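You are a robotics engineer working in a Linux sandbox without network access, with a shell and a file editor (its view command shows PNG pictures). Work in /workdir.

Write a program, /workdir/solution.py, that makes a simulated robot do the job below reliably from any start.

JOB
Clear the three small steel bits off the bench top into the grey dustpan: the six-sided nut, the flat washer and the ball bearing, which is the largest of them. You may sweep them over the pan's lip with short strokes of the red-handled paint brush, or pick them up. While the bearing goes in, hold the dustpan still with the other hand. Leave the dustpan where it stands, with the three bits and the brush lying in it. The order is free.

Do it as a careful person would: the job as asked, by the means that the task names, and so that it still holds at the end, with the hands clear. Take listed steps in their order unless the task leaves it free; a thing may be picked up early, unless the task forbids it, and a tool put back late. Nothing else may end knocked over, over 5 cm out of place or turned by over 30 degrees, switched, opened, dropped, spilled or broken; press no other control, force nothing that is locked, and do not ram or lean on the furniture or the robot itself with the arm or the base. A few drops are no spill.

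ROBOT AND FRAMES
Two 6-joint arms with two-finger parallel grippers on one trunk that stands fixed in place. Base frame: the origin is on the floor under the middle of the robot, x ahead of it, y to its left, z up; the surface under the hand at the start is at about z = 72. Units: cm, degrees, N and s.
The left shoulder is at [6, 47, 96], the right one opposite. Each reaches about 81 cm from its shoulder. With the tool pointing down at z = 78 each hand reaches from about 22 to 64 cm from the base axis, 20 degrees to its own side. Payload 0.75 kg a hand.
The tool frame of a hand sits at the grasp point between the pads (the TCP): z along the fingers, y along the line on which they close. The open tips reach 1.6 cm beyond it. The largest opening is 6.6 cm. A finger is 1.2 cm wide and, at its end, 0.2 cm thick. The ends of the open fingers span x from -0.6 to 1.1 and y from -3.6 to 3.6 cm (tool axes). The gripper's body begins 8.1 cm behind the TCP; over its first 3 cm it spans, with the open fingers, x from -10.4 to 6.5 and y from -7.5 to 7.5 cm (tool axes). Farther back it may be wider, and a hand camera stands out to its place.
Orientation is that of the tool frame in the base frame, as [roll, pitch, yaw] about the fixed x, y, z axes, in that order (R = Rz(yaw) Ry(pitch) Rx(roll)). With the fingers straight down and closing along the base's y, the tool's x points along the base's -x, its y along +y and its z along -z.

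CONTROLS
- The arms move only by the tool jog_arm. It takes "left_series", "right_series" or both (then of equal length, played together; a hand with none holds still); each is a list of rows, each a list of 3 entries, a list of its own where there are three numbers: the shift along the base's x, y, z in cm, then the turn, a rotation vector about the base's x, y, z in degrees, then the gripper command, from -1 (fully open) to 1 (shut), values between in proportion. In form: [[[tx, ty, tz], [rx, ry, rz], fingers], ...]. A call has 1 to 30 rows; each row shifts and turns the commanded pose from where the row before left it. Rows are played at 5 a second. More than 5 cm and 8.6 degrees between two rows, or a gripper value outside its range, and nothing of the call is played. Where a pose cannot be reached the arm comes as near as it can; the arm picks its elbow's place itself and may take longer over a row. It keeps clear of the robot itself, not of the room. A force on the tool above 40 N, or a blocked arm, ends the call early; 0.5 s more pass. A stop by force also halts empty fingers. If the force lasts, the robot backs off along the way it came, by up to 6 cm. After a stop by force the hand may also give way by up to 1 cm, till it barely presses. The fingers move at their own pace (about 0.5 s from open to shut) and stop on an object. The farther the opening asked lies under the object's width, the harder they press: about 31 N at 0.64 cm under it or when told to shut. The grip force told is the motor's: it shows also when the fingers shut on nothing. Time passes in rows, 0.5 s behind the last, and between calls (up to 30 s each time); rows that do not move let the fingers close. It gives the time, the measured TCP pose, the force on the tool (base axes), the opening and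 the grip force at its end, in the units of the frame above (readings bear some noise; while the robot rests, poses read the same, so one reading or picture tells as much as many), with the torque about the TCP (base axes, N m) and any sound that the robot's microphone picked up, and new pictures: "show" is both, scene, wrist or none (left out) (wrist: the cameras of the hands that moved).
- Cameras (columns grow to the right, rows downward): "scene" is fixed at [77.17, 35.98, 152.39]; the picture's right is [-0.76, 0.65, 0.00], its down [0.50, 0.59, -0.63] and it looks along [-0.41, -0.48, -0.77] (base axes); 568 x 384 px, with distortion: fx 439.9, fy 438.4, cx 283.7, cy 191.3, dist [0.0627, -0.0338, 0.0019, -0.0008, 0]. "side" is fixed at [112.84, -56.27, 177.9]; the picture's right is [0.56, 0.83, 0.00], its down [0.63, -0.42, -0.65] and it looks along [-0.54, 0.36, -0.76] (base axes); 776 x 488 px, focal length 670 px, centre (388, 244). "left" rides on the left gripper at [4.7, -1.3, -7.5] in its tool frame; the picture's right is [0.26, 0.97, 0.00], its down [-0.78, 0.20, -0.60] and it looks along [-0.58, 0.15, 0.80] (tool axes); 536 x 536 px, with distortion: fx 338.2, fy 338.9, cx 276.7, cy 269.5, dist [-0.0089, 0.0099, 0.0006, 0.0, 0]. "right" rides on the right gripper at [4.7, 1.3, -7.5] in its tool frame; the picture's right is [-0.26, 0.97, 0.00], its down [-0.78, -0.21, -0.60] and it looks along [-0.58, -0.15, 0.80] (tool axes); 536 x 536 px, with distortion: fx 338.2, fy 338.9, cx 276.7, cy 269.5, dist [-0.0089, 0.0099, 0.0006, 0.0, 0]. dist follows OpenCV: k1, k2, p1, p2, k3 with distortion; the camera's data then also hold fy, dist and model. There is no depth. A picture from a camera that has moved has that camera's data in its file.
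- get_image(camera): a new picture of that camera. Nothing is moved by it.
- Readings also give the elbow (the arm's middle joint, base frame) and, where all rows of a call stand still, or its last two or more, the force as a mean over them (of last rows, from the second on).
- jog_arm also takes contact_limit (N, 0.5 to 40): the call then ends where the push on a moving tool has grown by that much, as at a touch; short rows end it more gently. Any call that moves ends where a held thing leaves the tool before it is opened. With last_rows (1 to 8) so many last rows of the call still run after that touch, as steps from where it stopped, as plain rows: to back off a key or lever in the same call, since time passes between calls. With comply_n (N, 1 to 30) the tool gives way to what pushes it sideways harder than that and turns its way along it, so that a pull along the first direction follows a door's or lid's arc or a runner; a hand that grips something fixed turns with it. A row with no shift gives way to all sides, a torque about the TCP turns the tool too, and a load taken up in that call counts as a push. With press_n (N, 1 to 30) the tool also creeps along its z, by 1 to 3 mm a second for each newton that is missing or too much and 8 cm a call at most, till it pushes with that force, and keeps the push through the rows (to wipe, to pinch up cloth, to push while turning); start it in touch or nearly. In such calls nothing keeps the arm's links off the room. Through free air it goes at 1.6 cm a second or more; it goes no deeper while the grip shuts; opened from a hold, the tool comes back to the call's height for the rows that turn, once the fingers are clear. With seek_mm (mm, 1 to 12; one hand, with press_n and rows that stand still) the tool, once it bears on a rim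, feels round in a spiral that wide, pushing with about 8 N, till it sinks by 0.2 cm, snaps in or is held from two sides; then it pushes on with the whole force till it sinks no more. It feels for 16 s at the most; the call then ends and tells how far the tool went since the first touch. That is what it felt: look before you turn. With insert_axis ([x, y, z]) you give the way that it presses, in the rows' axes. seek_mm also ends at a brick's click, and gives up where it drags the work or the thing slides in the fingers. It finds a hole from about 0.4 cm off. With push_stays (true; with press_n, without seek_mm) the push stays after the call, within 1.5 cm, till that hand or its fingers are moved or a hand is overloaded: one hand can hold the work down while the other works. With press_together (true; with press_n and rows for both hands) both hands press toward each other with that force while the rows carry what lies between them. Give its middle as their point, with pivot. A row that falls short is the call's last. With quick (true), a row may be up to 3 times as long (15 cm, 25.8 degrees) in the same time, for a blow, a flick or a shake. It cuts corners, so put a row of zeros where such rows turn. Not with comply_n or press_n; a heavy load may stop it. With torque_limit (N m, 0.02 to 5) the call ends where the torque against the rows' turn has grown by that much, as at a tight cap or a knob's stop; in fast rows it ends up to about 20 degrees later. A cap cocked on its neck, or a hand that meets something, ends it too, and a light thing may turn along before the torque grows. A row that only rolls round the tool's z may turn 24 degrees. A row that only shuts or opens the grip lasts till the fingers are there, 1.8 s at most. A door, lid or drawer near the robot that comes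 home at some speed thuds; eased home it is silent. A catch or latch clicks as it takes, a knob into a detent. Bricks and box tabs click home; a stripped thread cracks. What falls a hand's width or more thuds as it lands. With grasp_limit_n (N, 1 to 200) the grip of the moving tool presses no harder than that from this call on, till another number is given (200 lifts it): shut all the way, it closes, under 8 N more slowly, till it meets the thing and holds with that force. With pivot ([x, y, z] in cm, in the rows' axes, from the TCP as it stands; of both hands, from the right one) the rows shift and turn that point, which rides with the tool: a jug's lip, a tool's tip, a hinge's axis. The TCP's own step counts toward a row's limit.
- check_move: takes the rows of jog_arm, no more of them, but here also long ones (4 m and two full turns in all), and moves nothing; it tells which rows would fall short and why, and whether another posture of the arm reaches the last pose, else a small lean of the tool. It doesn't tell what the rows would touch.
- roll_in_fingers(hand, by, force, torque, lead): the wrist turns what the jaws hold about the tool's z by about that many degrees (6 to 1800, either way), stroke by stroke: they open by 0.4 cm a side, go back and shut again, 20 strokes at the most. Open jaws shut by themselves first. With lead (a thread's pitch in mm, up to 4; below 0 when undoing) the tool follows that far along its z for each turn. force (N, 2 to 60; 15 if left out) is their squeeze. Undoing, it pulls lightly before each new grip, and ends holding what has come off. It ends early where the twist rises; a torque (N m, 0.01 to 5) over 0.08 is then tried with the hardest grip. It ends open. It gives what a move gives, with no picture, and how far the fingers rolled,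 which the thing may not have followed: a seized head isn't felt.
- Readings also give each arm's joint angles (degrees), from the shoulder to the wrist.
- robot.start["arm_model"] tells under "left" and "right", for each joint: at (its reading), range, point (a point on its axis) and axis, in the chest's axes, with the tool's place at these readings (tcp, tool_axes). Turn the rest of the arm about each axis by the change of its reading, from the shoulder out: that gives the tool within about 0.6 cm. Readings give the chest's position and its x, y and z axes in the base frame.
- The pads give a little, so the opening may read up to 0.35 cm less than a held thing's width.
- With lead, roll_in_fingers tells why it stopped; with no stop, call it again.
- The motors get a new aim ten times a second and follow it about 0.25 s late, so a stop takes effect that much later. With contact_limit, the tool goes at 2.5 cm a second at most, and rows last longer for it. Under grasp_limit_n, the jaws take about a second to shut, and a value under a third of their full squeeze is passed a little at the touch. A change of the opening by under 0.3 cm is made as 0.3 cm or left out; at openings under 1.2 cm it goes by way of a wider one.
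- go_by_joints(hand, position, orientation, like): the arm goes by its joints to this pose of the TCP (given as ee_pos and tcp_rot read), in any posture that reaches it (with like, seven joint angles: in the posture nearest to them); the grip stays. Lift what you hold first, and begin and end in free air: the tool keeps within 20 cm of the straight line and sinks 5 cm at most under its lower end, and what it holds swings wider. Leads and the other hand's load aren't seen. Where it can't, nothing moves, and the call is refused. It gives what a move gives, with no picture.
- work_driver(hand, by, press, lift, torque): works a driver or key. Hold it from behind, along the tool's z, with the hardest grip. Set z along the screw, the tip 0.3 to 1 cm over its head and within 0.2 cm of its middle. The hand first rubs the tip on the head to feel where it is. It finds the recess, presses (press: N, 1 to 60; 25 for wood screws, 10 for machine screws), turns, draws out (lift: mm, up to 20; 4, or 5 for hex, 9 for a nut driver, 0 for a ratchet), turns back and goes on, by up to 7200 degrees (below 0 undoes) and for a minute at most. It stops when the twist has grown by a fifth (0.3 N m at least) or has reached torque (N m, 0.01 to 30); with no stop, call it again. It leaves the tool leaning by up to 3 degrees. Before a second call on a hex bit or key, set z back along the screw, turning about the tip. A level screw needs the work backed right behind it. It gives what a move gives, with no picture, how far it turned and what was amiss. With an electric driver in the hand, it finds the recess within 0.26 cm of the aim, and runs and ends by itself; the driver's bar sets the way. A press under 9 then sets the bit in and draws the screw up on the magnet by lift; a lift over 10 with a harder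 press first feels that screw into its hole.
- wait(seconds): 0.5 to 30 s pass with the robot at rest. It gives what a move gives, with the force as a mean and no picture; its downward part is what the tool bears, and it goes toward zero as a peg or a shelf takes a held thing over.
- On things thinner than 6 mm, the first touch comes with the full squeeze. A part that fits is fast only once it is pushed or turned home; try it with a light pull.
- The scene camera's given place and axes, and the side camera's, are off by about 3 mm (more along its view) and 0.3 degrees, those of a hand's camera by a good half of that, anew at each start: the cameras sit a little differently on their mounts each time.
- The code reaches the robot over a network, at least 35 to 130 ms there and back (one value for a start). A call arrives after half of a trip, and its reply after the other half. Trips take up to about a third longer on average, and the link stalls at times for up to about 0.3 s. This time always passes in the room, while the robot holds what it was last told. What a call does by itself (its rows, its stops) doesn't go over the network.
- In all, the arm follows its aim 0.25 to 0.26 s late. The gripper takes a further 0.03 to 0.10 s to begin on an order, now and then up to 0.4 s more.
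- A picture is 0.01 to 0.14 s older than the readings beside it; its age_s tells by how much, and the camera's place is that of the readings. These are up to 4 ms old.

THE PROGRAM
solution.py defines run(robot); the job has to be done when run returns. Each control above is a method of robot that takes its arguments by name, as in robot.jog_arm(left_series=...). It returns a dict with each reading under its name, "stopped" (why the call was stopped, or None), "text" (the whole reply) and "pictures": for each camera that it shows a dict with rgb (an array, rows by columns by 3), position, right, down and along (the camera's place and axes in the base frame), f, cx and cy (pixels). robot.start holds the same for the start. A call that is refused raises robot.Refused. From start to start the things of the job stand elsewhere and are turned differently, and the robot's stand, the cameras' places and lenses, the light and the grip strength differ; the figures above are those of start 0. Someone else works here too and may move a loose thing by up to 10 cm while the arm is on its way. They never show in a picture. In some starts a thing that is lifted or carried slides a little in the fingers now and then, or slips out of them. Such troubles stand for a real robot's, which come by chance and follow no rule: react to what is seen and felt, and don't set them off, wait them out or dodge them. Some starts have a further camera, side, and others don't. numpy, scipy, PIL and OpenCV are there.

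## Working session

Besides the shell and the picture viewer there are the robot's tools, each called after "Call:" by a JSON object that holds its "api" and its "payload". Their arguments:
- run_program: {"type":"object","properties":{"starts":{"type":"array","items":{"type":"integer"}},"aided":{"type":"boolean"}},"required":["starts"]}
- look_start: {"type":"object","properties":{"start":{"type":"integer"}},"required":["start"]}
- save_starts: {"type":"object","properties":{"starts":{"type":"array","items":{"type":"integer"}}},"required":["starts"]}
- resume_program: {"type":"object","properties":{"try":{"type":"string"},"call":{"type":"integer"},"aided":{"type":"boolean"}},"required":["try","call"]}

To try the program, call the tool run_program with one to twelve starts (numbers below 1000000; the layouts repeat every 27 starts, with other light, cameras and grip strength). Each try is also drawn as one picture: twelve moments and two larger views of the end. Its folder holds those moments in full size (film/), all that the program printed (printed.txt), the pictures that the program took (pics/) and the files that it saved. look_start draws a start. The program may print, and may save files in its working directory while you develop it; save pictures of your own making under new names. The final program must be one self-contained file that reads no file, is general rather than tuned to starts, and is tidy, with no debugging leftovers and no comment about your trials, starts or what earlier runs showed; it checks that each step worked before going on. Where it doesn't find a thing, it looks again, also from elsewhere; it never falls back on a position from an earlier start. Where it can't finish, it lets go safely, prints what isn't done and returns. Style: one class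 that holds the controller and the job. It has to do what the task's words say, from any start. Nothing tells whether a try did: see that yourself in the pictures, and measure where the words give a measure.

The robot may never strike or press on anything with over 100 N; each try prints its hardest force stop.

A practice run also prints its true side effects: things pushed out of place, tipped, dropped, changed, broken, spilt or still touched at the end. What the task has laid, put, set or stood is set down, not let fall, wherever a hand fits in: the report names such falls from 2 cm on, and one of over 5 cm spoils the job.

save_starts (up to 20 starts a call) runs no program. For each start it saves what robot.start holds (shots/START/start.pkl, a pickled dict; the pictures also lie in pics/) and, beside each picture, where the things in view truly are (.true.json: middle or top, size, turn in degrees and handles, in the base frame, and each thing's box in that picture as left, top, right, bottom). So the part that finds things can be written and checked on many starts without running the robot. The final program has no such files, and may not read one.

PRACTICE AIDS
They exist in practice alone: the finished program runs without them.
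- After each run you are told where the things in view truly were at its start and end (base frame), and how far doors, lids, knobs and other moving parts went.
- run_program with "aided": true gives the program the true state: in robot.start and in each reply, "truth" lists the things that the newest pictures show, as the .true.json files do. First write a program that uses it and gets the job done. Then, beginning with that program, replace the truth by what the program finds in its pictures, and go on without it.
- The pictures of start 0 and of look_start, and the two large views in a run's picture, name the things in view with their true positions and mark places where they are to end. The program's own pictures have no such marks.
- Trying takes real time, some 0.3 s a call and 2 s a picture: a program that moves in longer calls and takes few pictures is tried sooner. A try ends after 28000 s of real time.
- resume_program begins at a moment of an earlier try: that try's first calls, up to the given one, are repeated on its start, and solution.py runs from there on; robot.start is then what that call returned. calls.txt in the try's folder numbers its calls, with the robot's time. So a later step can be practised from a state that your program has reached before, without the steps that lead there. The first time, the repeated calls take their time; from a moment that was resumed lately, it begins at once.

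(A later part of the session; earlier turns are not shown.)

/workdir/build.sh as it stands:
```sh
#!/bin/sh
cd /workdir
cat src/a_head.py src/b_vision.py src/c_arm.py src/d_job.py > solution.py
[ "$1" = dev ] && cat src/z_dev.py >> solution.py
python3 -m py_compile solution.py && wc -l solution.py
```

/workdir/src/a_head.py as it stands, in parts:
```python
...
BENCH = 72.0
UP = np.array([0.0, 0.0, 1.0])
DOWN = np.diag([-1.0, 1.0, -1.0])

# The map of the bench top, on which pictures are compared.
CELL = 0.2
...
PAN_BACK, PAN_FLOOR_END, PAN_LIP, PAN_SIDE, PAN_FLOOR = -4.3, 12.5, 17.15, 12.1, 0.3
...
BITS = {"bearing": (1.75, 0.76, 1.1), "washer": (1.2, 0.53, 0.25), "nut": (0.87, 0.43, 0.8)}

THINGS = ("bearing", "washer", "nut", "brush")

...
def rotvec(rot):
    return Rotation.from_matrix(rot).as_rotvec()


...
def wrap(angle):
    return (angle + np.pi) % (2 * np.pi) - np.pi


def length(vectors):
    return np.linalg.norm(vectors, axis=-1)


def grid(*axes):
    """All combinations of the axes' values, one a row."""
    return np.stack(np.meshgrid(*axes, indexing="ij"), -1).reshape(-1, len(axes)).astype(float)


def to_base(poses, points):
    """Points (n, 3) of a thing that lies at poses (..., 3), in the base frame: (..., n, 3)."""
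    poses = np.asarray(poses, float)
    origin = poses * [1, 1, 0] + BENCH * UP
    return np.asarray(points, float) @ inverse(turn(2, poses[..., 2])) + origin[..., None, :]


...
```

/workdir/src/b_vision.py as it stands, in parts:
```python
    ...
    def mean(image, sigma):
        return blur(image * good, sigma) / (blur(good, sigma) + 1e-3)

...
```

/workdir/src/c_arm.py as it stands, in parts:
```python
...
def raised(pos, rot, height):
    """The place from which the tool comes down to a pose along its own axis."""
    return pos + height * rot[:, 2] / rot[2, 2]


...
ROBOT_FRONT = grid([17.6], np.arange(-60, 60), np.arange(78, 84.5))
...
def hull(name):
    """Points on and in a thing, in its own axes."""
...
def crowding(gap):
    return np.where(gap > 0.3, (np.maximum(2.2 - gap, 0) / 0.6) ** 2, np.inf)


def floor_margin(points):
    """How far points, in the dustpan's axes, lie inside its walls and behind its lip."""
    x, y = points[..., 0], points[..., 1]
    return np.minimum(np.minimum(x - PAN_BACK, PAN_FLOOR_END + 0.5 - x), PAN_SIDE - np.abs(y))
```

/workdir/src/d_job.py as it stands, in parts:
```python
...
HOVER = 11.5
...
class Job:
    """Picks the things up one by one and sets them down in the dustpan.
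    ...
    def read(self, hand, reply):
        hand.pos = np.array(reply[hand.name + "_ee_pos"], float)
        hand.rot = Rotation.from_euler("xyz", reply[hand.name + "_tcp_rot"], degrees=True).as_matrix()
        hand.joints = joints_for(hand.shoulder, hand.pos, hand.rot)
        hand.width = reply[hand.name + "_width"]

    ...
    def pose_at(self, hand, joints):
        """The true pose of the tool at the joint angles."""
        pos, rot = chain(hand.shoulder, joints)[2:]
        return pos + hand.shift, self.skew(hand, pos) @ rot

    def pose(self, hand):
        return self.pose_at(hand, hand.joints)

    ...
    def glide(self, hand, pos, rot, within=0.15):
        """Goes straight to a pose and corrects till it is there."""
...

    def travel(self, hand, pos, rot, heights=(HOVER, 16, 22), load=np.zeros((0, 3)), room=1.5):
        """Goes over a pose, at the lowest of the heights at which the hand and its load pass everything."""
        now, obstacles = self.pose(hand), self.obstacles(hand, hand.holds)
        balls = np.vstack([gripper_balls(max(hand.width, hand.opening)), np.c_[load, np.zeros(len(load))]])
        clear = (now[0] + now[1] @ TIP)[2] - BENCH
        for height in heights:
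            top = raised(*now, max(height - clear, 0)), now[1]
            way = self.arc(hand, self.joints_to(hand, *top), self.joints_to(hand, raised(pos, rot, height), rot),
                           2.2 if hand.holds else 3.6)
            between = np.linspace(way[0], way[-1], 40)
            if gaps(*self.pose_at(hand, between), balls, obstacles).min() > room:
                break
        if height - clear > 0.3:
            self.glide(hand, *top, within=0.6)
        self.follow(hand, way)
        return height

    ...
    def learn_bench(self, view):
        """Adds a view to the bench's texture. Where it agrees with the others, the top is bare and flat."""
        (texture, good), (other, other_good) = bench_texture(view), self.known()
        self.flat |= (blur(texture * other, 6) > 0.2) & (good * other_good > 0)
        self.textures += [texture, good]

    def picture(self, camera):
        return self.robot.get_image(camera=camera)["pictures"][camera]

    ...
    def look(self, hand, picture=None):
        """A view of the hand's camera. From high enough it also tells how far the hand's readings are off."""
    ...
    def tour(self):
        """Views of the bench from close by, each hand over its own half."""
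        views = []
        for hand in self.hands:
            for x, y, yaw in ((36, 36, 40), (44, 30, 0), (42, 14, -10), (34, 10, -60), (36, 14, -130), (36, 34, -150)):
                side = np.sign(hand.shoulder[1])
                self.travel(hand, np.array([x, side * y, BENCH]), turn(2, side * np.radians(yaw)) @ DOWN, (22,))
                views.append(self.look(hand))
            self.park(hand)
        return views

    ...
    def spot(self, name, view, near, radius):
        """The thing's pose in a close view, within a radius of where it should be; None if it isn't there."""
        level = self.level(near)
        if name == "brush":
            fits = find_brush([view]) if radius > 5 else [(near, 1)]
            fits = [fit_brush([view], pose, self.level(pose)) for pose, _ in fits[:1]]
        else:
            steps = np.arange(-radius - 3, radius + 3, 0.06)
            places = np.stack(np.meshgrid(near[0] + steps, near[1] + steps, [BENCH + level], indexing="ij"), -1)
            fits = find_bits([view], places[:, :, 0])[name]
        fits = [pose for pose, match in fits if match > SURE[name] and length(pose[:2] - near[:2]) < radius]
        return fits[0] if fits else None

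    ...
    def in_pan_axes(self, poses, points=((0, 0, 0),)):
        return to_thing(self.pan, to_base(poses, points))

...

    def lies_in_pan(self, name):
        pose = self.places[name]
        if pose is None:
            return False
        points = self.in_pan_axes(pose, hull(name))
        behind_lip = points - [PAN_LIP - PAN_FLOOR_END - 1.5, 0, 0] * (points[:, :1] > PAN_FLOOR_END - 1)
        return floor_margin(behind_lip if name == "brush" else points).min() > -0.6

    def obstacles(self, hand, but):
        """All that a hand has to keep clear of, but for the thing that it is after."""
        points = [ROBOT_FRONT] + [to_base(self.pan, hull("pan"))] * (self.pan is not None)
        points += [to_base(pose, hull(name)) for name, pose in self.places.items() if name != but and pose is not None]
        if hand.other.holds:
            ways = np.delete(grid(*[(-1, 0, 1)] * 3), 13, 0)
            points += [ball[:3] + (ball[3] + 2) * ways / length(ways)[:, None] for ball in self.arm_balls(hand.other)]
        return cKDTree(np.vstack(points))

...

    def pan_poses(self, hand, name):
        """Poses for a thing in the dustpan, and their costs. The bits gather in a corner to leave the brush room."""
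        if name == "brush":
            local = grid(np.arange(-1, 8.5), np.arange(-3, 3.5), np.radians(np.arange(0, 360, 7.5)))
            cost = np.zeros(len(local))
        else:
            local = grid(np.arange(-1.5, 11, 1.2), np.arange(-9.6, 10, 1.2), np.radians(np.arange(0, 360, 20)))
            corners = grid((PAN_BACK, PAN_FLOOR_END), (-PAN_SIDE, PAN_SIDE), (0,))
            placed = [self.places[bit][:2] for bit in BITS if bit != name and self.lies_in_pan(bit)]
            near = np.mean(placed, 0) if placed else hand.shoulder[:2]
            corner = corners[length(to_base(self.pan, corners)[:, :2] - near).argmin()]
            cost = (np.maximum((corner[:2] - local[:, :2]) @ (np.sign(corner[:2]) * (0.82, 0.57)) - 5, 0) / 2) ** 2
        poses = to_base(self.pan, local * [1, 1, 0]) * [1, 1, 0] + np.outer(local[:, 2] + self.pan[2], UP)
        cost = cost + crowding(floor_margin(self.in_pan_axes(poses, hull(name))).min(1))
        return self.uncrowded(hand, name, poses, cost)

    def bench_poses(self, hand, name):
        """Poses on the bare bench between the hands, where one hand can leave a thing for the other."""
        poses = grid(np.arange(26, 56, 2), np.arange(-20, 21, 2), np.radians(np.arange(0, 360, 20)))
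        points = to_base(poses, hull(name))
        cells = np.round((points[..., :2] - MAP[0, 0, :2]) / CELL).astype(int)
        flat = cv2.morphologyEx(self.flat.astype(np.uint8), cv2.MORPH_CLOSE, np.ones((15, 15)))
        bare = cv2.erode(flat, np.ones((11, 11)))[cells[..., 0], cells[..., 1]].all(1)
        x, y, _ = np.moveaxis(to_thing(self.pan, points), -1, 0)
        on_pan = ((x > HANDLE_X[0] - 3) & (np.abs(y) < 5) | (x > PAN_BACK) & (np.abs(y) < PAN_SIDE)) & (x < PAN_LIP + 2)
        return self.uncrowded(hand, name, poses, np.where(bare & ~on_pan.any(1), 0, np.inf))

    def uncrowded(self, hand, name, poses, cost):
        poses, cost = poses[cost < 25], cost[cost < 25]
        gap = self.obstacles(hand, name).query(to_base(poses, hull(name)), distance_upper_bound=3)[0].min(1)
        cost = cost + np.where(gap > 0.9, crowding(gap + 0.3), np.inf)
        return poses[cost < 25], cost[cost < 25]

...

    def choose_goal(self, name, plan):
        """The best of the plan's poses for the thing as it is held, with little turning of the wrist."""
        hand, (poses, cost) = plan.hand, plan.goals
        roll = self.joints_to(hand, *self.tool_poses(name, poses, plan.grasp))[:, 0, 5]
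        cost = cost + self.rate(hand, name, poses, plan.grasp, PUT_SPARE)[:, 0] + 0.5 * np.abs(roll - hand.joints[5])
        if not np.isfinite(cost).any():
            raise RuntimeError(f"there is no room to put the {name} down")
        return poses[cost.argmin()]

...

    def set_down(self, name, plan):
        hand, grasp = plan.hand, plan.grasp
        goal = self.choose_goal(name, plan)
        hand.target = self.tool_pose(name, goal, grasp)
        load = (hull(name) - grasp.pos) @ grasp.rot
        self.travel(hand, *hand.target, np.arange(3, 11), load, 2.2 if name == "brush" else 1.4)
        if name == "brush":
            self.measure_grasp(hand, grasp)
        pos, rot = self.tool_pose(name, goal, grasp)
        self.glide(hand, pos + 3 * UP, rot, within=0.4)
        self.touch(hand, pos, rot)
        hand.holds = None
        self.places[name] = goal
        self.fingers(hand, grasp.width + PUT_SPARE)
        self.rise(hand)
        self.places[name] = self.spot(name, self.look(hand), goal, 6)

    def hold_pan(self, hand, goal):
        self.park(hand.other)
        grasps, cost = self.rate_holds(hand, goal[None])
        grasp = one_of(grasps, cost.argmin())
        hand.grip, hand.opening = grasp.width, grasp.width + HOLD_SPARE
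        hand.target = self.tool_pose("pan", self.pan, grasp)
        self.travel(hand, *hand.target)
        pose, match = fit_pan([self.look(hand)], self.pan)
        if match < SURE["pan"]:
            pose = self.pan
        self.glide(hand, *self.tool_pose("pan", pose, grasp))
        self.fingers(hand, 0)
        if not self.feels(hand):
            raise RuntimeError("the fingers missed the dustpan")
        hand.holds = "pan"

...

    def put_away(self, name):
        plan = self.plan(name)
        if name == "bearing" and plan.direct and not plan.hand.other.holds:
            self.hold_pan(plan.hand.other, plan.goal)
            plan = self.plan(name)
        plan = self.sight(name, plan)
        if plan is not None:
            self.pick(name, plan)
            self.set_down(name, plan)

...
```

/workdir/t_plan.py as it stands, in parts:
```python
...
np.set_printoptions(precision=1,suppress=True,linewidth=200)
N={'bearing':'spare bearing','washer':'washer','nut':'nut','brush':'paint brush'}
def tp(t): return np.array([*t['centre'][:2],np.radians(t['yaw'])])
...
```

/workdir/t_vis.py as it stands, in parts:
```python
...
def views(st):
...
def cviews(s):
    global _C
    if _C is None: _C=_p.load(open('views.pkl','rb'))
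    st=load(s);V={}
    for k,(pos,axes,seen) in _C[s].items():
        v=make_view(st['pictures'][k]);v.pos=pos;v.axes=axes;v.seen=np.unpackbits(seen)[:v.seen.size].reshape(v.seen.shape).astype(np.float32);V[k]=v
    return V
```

View /workdir/v/a.png

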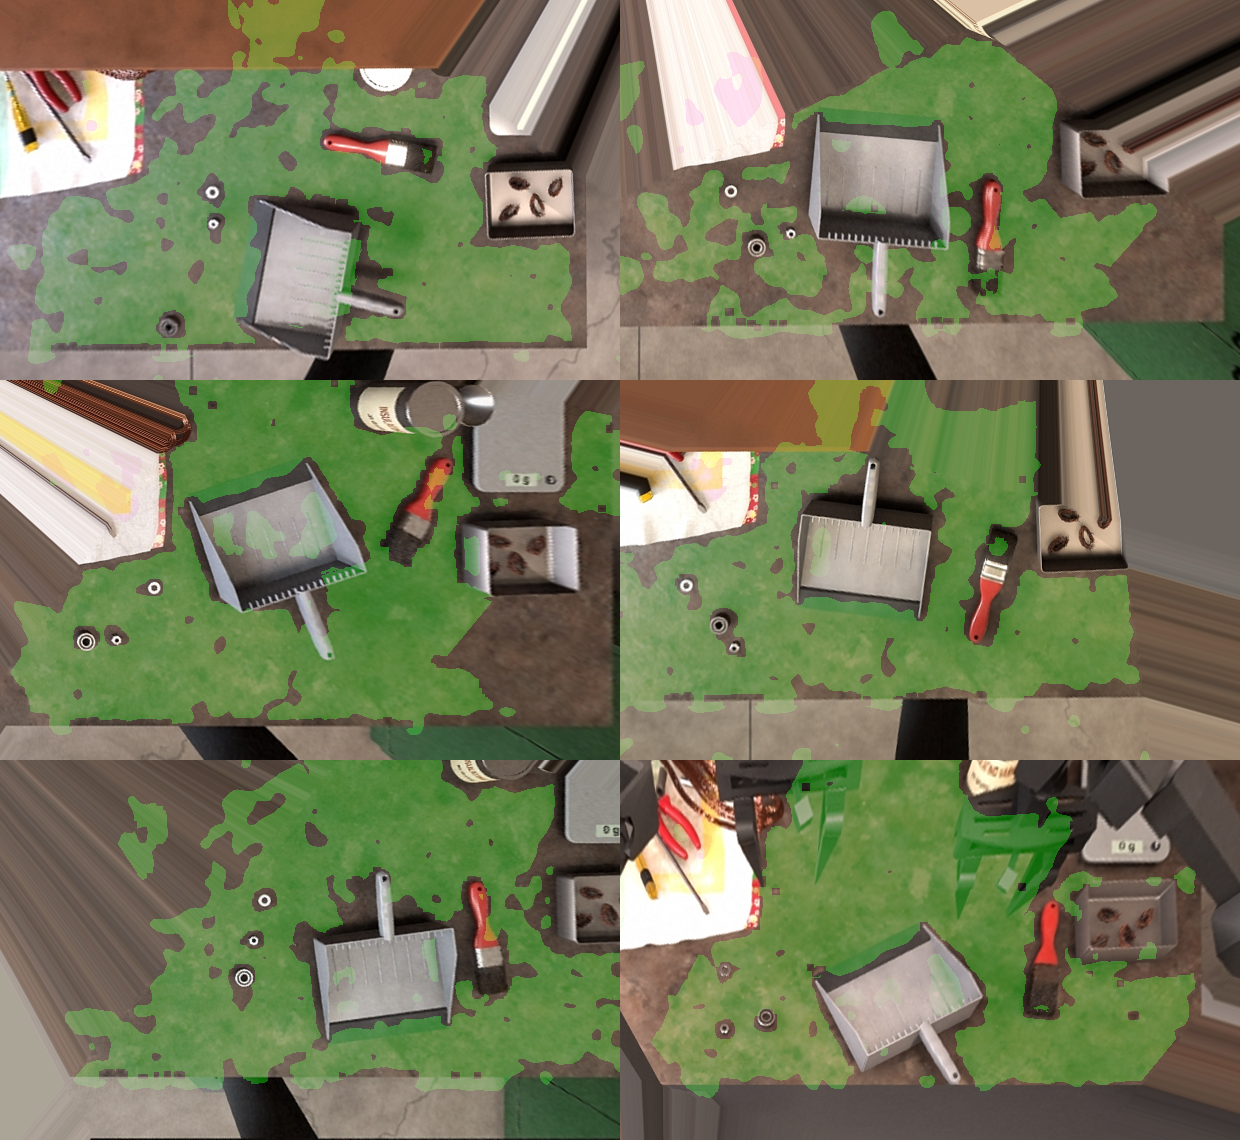

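```bash
cd /workdir && python3 - <<'E'
s=open('src/a_head.py').read()
s=s.replace('THINGS = ("bearing", "washer", "nut", "brush")','THINGS = ("brush", "bearing", "washer", "nut")')
open('src/a_head.py','w').write(s)
s=open('src/c_arm.py').read()
s=s.replace("(np.maximum(2.2 - gap, 0) / 0.6) ** 2","(np.maximum(2.0 - gap, 0) / 0.5) ** 2")
a=s.index('def floor_margin')
s=s[:a]+'''def pan_margin(points, front):
    """How far points, in the dustpan's axes, lie inside its walls and behind a line across it."""
    x, y = points[..., 0], points[..., 1]
    return np.minimum(np.minimum(x - PAN_BACK, front - x), PAN_SIDE - np.abs(y)).min(-1)
'''
open('src/c_arm.py','w').write(s)
s=open('src/d_job.py').read()
a=s.index('    def lies_in_pan');b=s.index('    def obstacles')
s=s[:a]+'''    def lies_in_pan(self, name):
        front = PAN_LIP - 1 if name == "brush" else PAN_FLOOR_END
        return self.places[name] is not None and pan_margin(self.in_pan_axes(self.places[name], hull(name)), front) > -0.6

'''+s[b:]
a=s.index('    def pan_poses');b=s.index('    def bench_poses')
s=s[:a]+'''    def pan_poses(self, hand, name):
        """Poses for a thing on the dustpan's floor, and their costs."""
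        if name == "brush":
            local = grid(np.arange(-1, 8.5), np.arange(-3, 3.5), np.radians(np.arange(0, 360, 7.5)))
        else:
            local = grid(np.arange(-1.5, 11, 1.2), np.arange(-9.6, 10, 1.2), np.radians(np.arange(0, 360, 20)))
        poses = to_base(self.pan, local * [1, 1, 0]) * [1, 1, 0] + np.outer(local[:, 2] + self.pan[2], UP)
        points = self.in_pan_axes(poses, hull(name))
        over = points[..., 0].max(1) - (PAN_FLOOR_END + 0.5 if name == "brush" else PAN_FLOOR_END - 2)
        cost = np.where((pan_margin(points, PAN_LIP - 2) > 0.7) & (over < 1.6), 2 * np.maximum(over, 0) ** 2, np.inf)
        bits = [self.places[bit][:2] for bit in BITS if self.places[bit] is not None]
        if name == "brush" and bits:
            # The brush leaves free the corner that is nearest for the hand beside the bits.
            shoulder = min((each.shoulder[:2] for each in self.hands), key=lambda at: length(at - np.mean(bits, 0)))
            corners = grid((PAN_BACK, PAN_FLOOR_END), (-PAN_SIDE, PAN_SIDE), (0,))
            corner = corners[length(to_base(self.pan, corners)[:, :2] - shoulder).argmin()]
            cost += np.maximum(13 - length(points - corner).min(1), 0) ** 2 / 2
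        return self.uncrowded(hand, name, poses, cost)

'''+s[b:]
s=s.replace("cost = cost + np.where(gap > 0.9, crowding(gap + 0.3), np.inf)","cost = cost + np.where(gap > 0.7, crowding(gap + 0.2), np.inf)")
s=s.replace("np.ones((15, 15)))\n        bare","np.ones((41, 41)))\n        bare")
s=s.replace("                views.append(self.look(hand))\n","                views.append(self.look(hand))\n                self.learn_bench(views[-1])\n")
open('src/d_job.py','w').write(s)
E
./build.sh
(python3 t_plan.py "range(0,14)" > o1.txt 2>&1 & python3 t_plan.py "range(14,27)" > o2.txt 2>&1; wait); cat o1.txt o2.txt
cat > src/z_dev.py <<'E'


# ================================================================ development only
import pickle as _pickle, traceback as _tb
np.set_printoptions(precision=2, suppress=True, linewidth=220)
_LOG = open("log.txt", "w")
_N = {"bearing": "spare bearing", "washer": "washer", "nut": "nut", "brush": "paint brush"}
_T = {}
_VIEWS = []
_DEPTH = [0]
def _log(*a):
    print("  " * _DEPTH[0] + " ".join(str(x) for x in a), file=_LOG, flush=True)
class _Spy:
    def __init__(self, robot):
        self._r = robot; self.start = robot.start; self.Refused = robot.Refused; self.calls = 0; self.t = 0; self.last = None; self.pics = 0
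        self._truth(robot.start)
    def _truth(self, r):
        for t in r.get("truth") or []:
            _T[t["name"]] = t
    def __getattr__(self, name):
        def call(**k):
            r = getattr(self._r, name)(**k); self.calls += 1; self._truth(r)
            if "time_s" in r: self.t = r["time_s"]; self.last = r
            if name == "get_image": self.pics += 1
            if name == "jog_arm" and (r["stopped"] or "reach" in r["text"]): _log("TEXT", r["stopped"], "|", r["text"][:300].replace("\n", " / "))
            return r
        return call
def _wrap(name, note):
    inner = getattr(Job, name)
    def outer(self, *a, **k):
        big = name in ("put_away", "sight", "pick", "set_down", "hold_pan", "touch", "search", "let_go", "park")
        if big and name not in ("let_go", "park"): _log(">", name, a[0] if a and isinstance(a[0], str) else "", f"[call {self.robot.calls} t={self.robot.t}]")
        _DEPTH[0] += big
        try:
            out = inner(self, *a, **k)
        except RuntimeError as e:
            if big: _log("!", name, e)
            raise
        finally:
            _DEPTH[0] -= big
        text = note and note(self, out, *a, **k)
        if text: _log(name, text)
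        return out
    setattr(Job, name, outer)
def _deg(p): return None if p is None else np.r_[p[:2], np.degrees(wrap(p[2]))]
def _tru(n):
    t = _T.get(_N.get(n, n)); return t and (t["centre"], t["yaw"], t["tilt"])
def _n_follow(self, out, hand, path, free=True):
    goal = self.pose_at(hand, path[-1]); now = self.pose(hand)
    return f"{hand.name[0]} n{len(path)} at {now[0]} miss {now[0]-goal[0]} {np.degrees(length(rotvec(now[1]@goal[1].T))):.1f} sag {np.degrees(hand.sag)} F{self.robot.last[hand.name+'_wrist_force']} w{hand.width}"
def _n_look(self, out, hand, picture=None):
    _VIEWS.append(dict(kind=hand.name, rgb=out.rgb.astype(np.uint8), seen=out.seen > 0.5, pos=out.pos, axes=out.axes, focal=out.focal, centre=out.centre, dist=out.dist, pose=self.pose(hand), pan=self.pan, places=dict(self.places), truth=dict(_T)))
    return f"#{len(_VIEWS)-1} {hand.name[0]} z{hand.pos[2]:.1f} {_REG[0]} shift {hand.shift} twist {np.degrees(hand.twist)}"
_REG = ["-"]
_register = register
def register(*a):
    out = _register(*a); _REG[0] = "REGFAIL" if out is None else "reg"; return out
_look = Job.look
def _look2(self, *a):
    _REG[0] = "-"; return _look(self, *a)
Job.look = _look2
_find_bits, _fit_brush, _fit_pan = find_bits, fit_brush, fit_pan
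def find_bits(views, places):
    out = _find_bits(views, places)
    _log("bits", " ".join(n + ":" + ",".join(f"{p[0]:.1f}/{p[1]:.1f}={m:.2f}" for p, m in f[:3]) for n, f in out.items())); return out
def fit_brush(views, pose, level):
    out = _fit_brush(views, pose, level)
    if out[1] > 0.4: _log("fit_brush", _deg(np.array(pose)), "->", _deg(out[0]), f"{out[1]:.2f} level {level:.1f}")
    return out
def fit_pan(views, pose):
    out = _fit_pan(views, pose); _log("fit_pan", _deg(np.array(pose)), "->", _deg(out[0]), f"{out[1]:.2f}"); return out
_wrap("follow", _n_follow)
_wrap("look", _n_look)
_wrap("fingers", lambda s, o, h, w: f"{h.name[0]} {w:.1f} -> {h.width} at {s.pose(h)[0]} F{s.robot.last[h.name+'_wrist_force']} {s.robot.last[h.name+'_gripper_force']}")
_wrap("plan", lambda s, o, n: f"{n} {o.hand.name} cost {o.cost:.1f} direct {o.direct} tilt {np.degrees(np.arcsin(o.grasp.rot[2,0])):.0f} w{o.grasp.width} yaw {np.degrees(o.yaw):.0f} goal {s.in_pan_axes(o.goal)[0,:2]}")
_wrap("spot", lambda s, o, n, v, near, r: f"{n} near {_deg(near)} -> {_deg(o)} truth {_tru(n)}")
_wrap("touch", lambda s, o, *a: f"height {o:.2f}")
_wrap("travel", lambda s, o, *a, **k: f"height {o}")
_wrap("search", lambda s, o, v: f"pan {_deg(s.pan)} {_tru('dustpan')} " + " ".join(f"{n} {_deg(p)} {_tru(n)}" for n, p in s.places.items()))
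_wrap("choose_goal", lambda s, o, n, p: f"{_deg(o)} in pan {s.in_pan_axes(o)[0,:2]}")
for _n in ("put_away", "sight", "pick", "set_down", "hold_pan", "let_go", "park"): _wrap(_n, None)
def run(robot):
    spy = _Spy(robot)
    try:
        Job(spy).run()
    except Exception:
        print(_tb.format_exc()[-1200:]); _log(_tb.format_exc())
    print("calls", spy.calls, "pictures", spy.pics, "t", spy.t)
    _pickle.dump(_VIEWS, open("views.pkl", "wb"))
E
./build.sh dev
```

```text
1145 solution.py
0  |br r c3 t-5 a62,65 [5. 0.]52 hold[-1.9 12.1]t0a61 |be l c11 t25 a61,75 [ 9.3 -6. ] |wa l c23 t35 a73,58 [28.  0.]RELAY |wa r c0 t0 a63,65 [0.9 4.8] |nu l c18 t15 a67,74 [10.5 -9.6] 6s
1  |br r c8 t10 a70,70 [ 4. -2.]52 hold[-14.9   0. ]t0a52 |be l c0 t0 a40,54 [2.1 6. ] |wa l c1 t5 a51,65 [-0.3 -0. ] |nu l c2 t10 a40,55 [4.5 9.6] 5s
2  |br r c6 t10 a67,69 [ 4. -2.]52 hold[-14.9   0. ]t5a44 |be l c10 t-20 a51,72 [3.3 7.2] |wa l c15 t30 a54,74 [0.9 3.6] |nu l c18 t20 a62,72 [10.5  9.6] 3s
3  |br r c9 t20 a71,67 [ 5. -1.]52 hold[-14.9   0. ]t5a54 |be l c0 t0 a33,60 [3.3 7.2] |wa l c3 t10 a67,62 [-1.5  4.8] |nu l c1 t0 a40,68 [0.9 1.2] 4s
4  |br r c3 t0 a66,63 [ 5. -1.]60 hold[-14.9   0. ]t10a42 |be l c5 t10 a45,67 [2.1 8.4] |wa l c10 t20 a62,70 [2.1 3.6] |nu r c7 t25 a68,61 [ 9.3 -6. ] 4s
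5  |br r c16 t25F a75,59 [ 6. -1.]128 hold[-14.1   0. ]t0a41 |be l c0 t0 a34,56 [8.1 7.2] |wa l c3 t0 a67,60 [10.5  1.2] |nu l c4 t15 a63,68 [ 2.1 -4.8] 5s
6  |br r c25 t35F a60,77 [ 6. -1.]-128 hold[-14.9   0. ]t5a62 |be l c4 t15 a49,69 [3.3 7.2] |wa l c9 t20 a63,74 [2.1 2.4] |nu l c8 t10 a44,72 [-0.3  6. ] 4s
7  |br r c4 t-5 a54,67 [ 4. -2.]52 hold[-14.9   0. ]t5a44 |be l c2 t0 a37,70 [3.3 8.4] |wa l c5 t5 a64,70 [-0.3  6. ] |nu l c7 t15 a64,68 [2.1 3.6] 4s
8  |br r c31 t0 a67,64 [34. -6.]RELAY-95 |br l c20 t20 a63,76 [6. 0.]-90 hold[  0.5 -12.1]t35a76 |be l c2 t0 a44,70 [0.9 4.8] |wa l c3 t5 a58,70 [-0.3 -1.2] |nu l c5 t5 a52,67 [0.9 9.6] 5s
9  |br r c4 t0 a55,67 [6. 1.]-128 hold[-1.9 12.1]t0a61 |be l c0 t0 a40,59 [ 8.1 -8.4] |wa l c2 t0 a51,64 [ 9.3 -3.6] |nu l c7 t10 a47,64 [10.5 -0. ] 4s
10  |br r c31 t0F a66,49 [ 32. -10.]RELAY-87 |br l c18 t30 a61,77 [ 8. -0.]-90 hold[-15.   0.]t20a69 |be l c3 t-5 a33,69 [-0.3  4.8] |wa l c3 t0 a41,70 [2.1 8.4] |nu l c5 t15 a47,69 [2.1 1.2] 4s
11  |br r c15 t30F a67,71 [5. 0.]52 hold[ 6.4 12.1]t10a68 |be l c0 t0 a38,61 [ 8.1 -7.2] |wa l c4 t-5 a65,61 [ 9.3 -2.4] |nu l c7 t20 a64,66 [ 4.5 -9.6] 4s
12  |br r c11 t25 a50,70 [6. 2.]-128 hold[ 0.6 12.1]t0a70 |be l c3 t10 a37,66 [ 9.3 -6. ] |wa l c7 t-15 a67,63 [10.5 -0. ] |nu l c7 t20 a54,71 [ 5.7 -8.4] 4s
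13  |br r c39 t25F a76,64 [38. -8.]RELAY-58 |br l c16 t30 a63,75 [8. 0.]-90 hold[-15.   0.]t20a66 |be l c4 t15 a44,68 [2.1 4.8] |wa l c8 t0 a53,72 [-1.5  6. ] |nu l c7 t5 a41,73 [0.9 9.6] 5s
14  |br r c3 t0 a48,63 [6. 1.]-128 hold[-1.9 12.1]t0a61 |be l c2 t15 a40,58 [ 9.3 -8.4] |wa l c2 t0 a53,57 [ 9.3 -3.6] |nu l c3 t15 a54,65 [0.9 3.6] 5s
15  |br r c1 t0 a54,61 [ 5. -1.]52 hold[-12.4   0. ]t5a51 |be l c1 t0 a54,67 [3.3 8.4] |wa l c2 t5 a51,67 [-1.5  6. ] |nu l c3 t10 a47,66 [0.9 2.4] 5s
16  |br r c25 t0 a65,66 [32.  4.]RELAY-92 |br l c14 t0 a64,78 [ 6. -0.]-128 |FAIL no hand can take the bearing to the dustpan |wa l c0 t0 a50,65 [ 9.3 -6. ] |nu l c2 t10 a42,64 [ 9.3 -9.6] 4s
17  |br r c11 t25 a42,73 [ 5. -1.]52 hold[-14.9   0. ]t5a62 |be l c0 t0 a38,66 [3.3 7.2] |wa l c2 t5 a65,64 [-1.5  6. ] |nu l c2 t10 a44,64 [0.9 2.4] 4s
18  |br r c0 t0 a50,59 [ 6. -1.]128 hold[ 9.  12.1]t30a76 |be l c4 t15 a40,69 [ 0.9 -4.8] |wa l c10 t25 a62,73 [ 4.5 -7.2] |nu l c10 t10 a63,70 [ 0.9 -8.4] 4s
19  |br r c3 t0 a44,59 [6. 1.]-128 hold[-1.9 12.1]t0a63 |be l c2 t5 a36,65 [ 8.1 -8.4] |wa l c5 t-10 a55,70 [ 9.3 -3.6] |nu l c12 t25 a44,71 [10.5  1.2] 4s
20  |br r c3 t0 a46,60 [4. 0.]-60 hold[-14.9   0. ]t0a41 |be l c0 t0 a37,63 [8.1 4.8] |wa l c2 t0 a51,63 [5.7 8.4] |nu l c2 t5 a44,59 [10.5  8.4] 5s
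21  |br r c4 t-5 a50,68 [5. 0.]52 hold[-1.9 12.1]t0a56 |be l c1 t10 a38,62 [ 8.1 -7.2] |wa l c2 t0 a53,63 [ 9.3 -2.4] |nu l c4 t15 a55,69 [-0.3  1.2] 5s
22  |br r c0 t0 a54,61 [ 6. -1.]128 |be l c13 t0 a46,62 [28.  0.]RELAY hold[-14.9   0. ]t5a52 |be r c0 t0 a62,62 [ 3.3 -7.2] |wa l c6 t10 a56,71 [-0.3 -3.6] |nu l c9 t-5 a52,70 [-1.5 -7.2] 6s
23  |br r c12 t25 a73,69 [ 5. -0.]-52 hold[-14.1   0. ]t0a58 |be l c0 t0 a36,54 [8.1 4.8] |wa l c2 t0 a51,54 [5.7 8.4] |nu l c2 t5 a42,51 [10.5  8.4] 4s
24  |br r c3 t0 a45,65 [ 5. -0.]52 hold[-1.9 12.1]t0a55 |be l c0 t0 a39,60 [ 8.1 -8.4] |wa l c1 t-5 a55,65 [ 9.3 -3.6] |nu l c4 t0 a46,63 [ 4.5 -7.2] 6s
25  |br r c3 t0 a53,64 [ 5. -1.]60 hold[-14.9   0. ]t10a40 |be l c4 t-5 a46,69 [2.1 8.4] |wa l c9 t20 a63,69 [0.9 3.6] |nu l c12 t-5 a68,71 [-1.5  7.2] 4s
26  |br r c19 t30F a59,75 [6. 0.]-120 hold[ -1.9 -12.1]t5a67 |be l c1 t0 a36,65 [2.1 7.2] |wa l c1 t0 a45,64 [-0.3  1.2] |nu l c4 t5 a37,62 [-1.5  6. ] 4s
1234 solution.py
```

Call:
{"api": "run_program", "payload": {"starts": [15], "aided": true}}

```text
start 15: the program ran to its end; ended at 0 s after 0 calls; force stops 0; side effects: none; picture: runs/005_start15/film.png
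truly, at the start (base frame, cm): nut middle [33.9, 22.3, 72.4], turned -152.0 degrees; dustpan middle [36.2, -3.6, 75.2], turned -4.0 degrees; washer middle [42.0, 24.3, 72.1], turned -36.0 degrees; spare bearing middle [38.0, 12.8, 72.5], turned 177.0 degrees; paint brush middle [50.1, -24.9, 72.8], turned -11.0 degrees
truly, at the end (base frame, cm): nut middle [33.9, 22.3, 72.4], turned -152.0 degrees; dustpan middle [36.2, -3.6, 75.2], turned -4.0 degrees; washer middle [42.0, 24.3, 72.1], turned -36.0 degrees; spare bearing middle [38.0, 12.8, 72.5], turned 177.0 degrees; paint brush middle [50.1, -24.9, 72.8], turned -11.0 degrees
t recent call last):
  File "solution.py", line 1230, in run
    Job(spy).run()
    ~~~~~~~~~~~~^^
  File "solution.py", line 1115, in run
    self.park(hand)
    ~~~~~~~~~^^^^^^
  File "solution.py", line 1180, in outer
    out = inner(self, *a, **k)
  File "solution.py", line 758, in park
    self.travel(hand, np.array([33, 0.8 * hand.shoulder[1], BENCH]), DOWN, (HOVER,))
    ~~~~~~~~~~~^^^^^^^^^^^^^^^^^^^^^^^^^^^^^^^^^^^^^^^^^^^^^^^^^^^^^^^^^^^^^^^^^^^^^
  File "solution.py", line 1180, in outer
    out = inner(self, *a, **k)
  File "solution.py", line 720, in travel
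    now, obstacles = self.pose(hand), self.obstacles(hand, hand.holds)
                                      ~~~~~~~~~~~~~~^^^^^^^^^^^^^^^^^^
  File "solution.py", line 874, in obstacles
    points = [ROBOT_FRONT] + [to_base(self.pan, hull("pan"))] * (self.pan is not None)
                              ~~~~~~~^^^^^^^^^^^^^^^^^^^^^^^
  File "solution.py", line 85, in to_base
    return np.asarray(points, float) @ inverse(turn(2, poses[..., 2])) + origin[..., None, :]
                                                       ~~~~~^^^^^^^^
IndexError: too many indices for array: array is 0-dimensional, but 1 were indexed

calls 0 pictures 0 t 0
```

```bash
cd /workdir && python3 - <<'E'
s=open('src/d_job.py').read()
s=s.replace('''[ROBOT_FRONT] + [to_base(self.pan, hull("pan"))] * (self.pan is not None)''','''[ROBOT_FRONT] if self.pan is None else [ROBOT_FRONT, to_base(self.pan, hull("pan"))]''')
s=s.replace("heights=(HOVER, 16, 22)","heights=(HOVER,)")
s=s.replace("            top = raised(*now, max(height - clear, 0)), now[1]\n","            lift = max(min(height, HOVER) - clear, 0)\n            top = raised(*now, lift), now[1]\n")
s=s.replace("if height - clear > 0.3:","if lift > 0.7:")
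s=s.replace('''DOWN, (HOVER,))
            self.glide(hand, np.array([33, 0.8 * hand.shoulder[1], BENCH + 24]), DOWN, within=3.0)
''','''DOWN, (25,))
''')
open('src/d_job.py','w').write(s)
E
./build.sh dev
```

```text
1234 solution.py
```

Call:
{"api": "run_program", "payload": {"starts": [15], "aided": true}}

```text
start 15: the program ran to its end; ended at 221 s after 153 calls; force stops 0; side effects: none; picture: runs/006_start15/film.png
truly, at the start (base frame, cm): nut middle [33.9, 22.3, 72.4], turned -152.0 degrees; dustpan middle [36.2, -3.6, 75.2], turned -4.0 degrees; washer middle [42.0, 24.3, 72.1], turned -36.0 degrees; spare bearing middle [38.0, 12.8, 72.5], turned 177.0 degrees; paint brush middle [50.1, -24.9, 72.8], turned -11.0 degrees
truly, at the end (base frame, cm): nut middle [37.2, -3.8, 72.7], turned 115.0 degrees; dustpan middle [36.3, -3.6, 75.2], turned -4.0 degrees; washer middle [36.3, 1.3, 72.5], turned -10.0 degrees; spare bearing middle [40.3, 4.7, 72.9], turned -177.0 degrees; paint brush middle [41.4, -5.2, 73.2], turned 49.0 degrees; burnt copper hank middle [45.5, -49.7, 72.9], turned -55.0 degrees; burnt copper hank middle [46.6, -55.4, 72.9], turned -160.0 degrees; copper scrap tray middle [48.5, -54.0, 73.7], turned -88.0 degrees; burnt copper hank middle [50.9, -51.8, 72.9], turned -102.0 degrees; burnt copper hank middle [50.6, -59.0, 72.9], turned -32.0 degrees; taped screwdriver middle [70.6, 48.2, 72.9], turned 21.0 degrees; kitchen scale tare button middle [63.4, -60.0, 73.9], slid to -0.0 (shut 0.0, open 0.2)
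truly, parts that move: kitchen scale tare button slides from 0 (shut) to 2 (open) mm: -0 at the start, -0 to -0 on the way, -0 at the end; pliers handle turns from 0 (shut) to 32 (open) degrees: -0 at the start, -0 to -0 on the way, -0 at the end
the nut isn't under the hand any more
The bits and the brush lie in the dustpan.
calls 153 pictures 25 t 220.5
```

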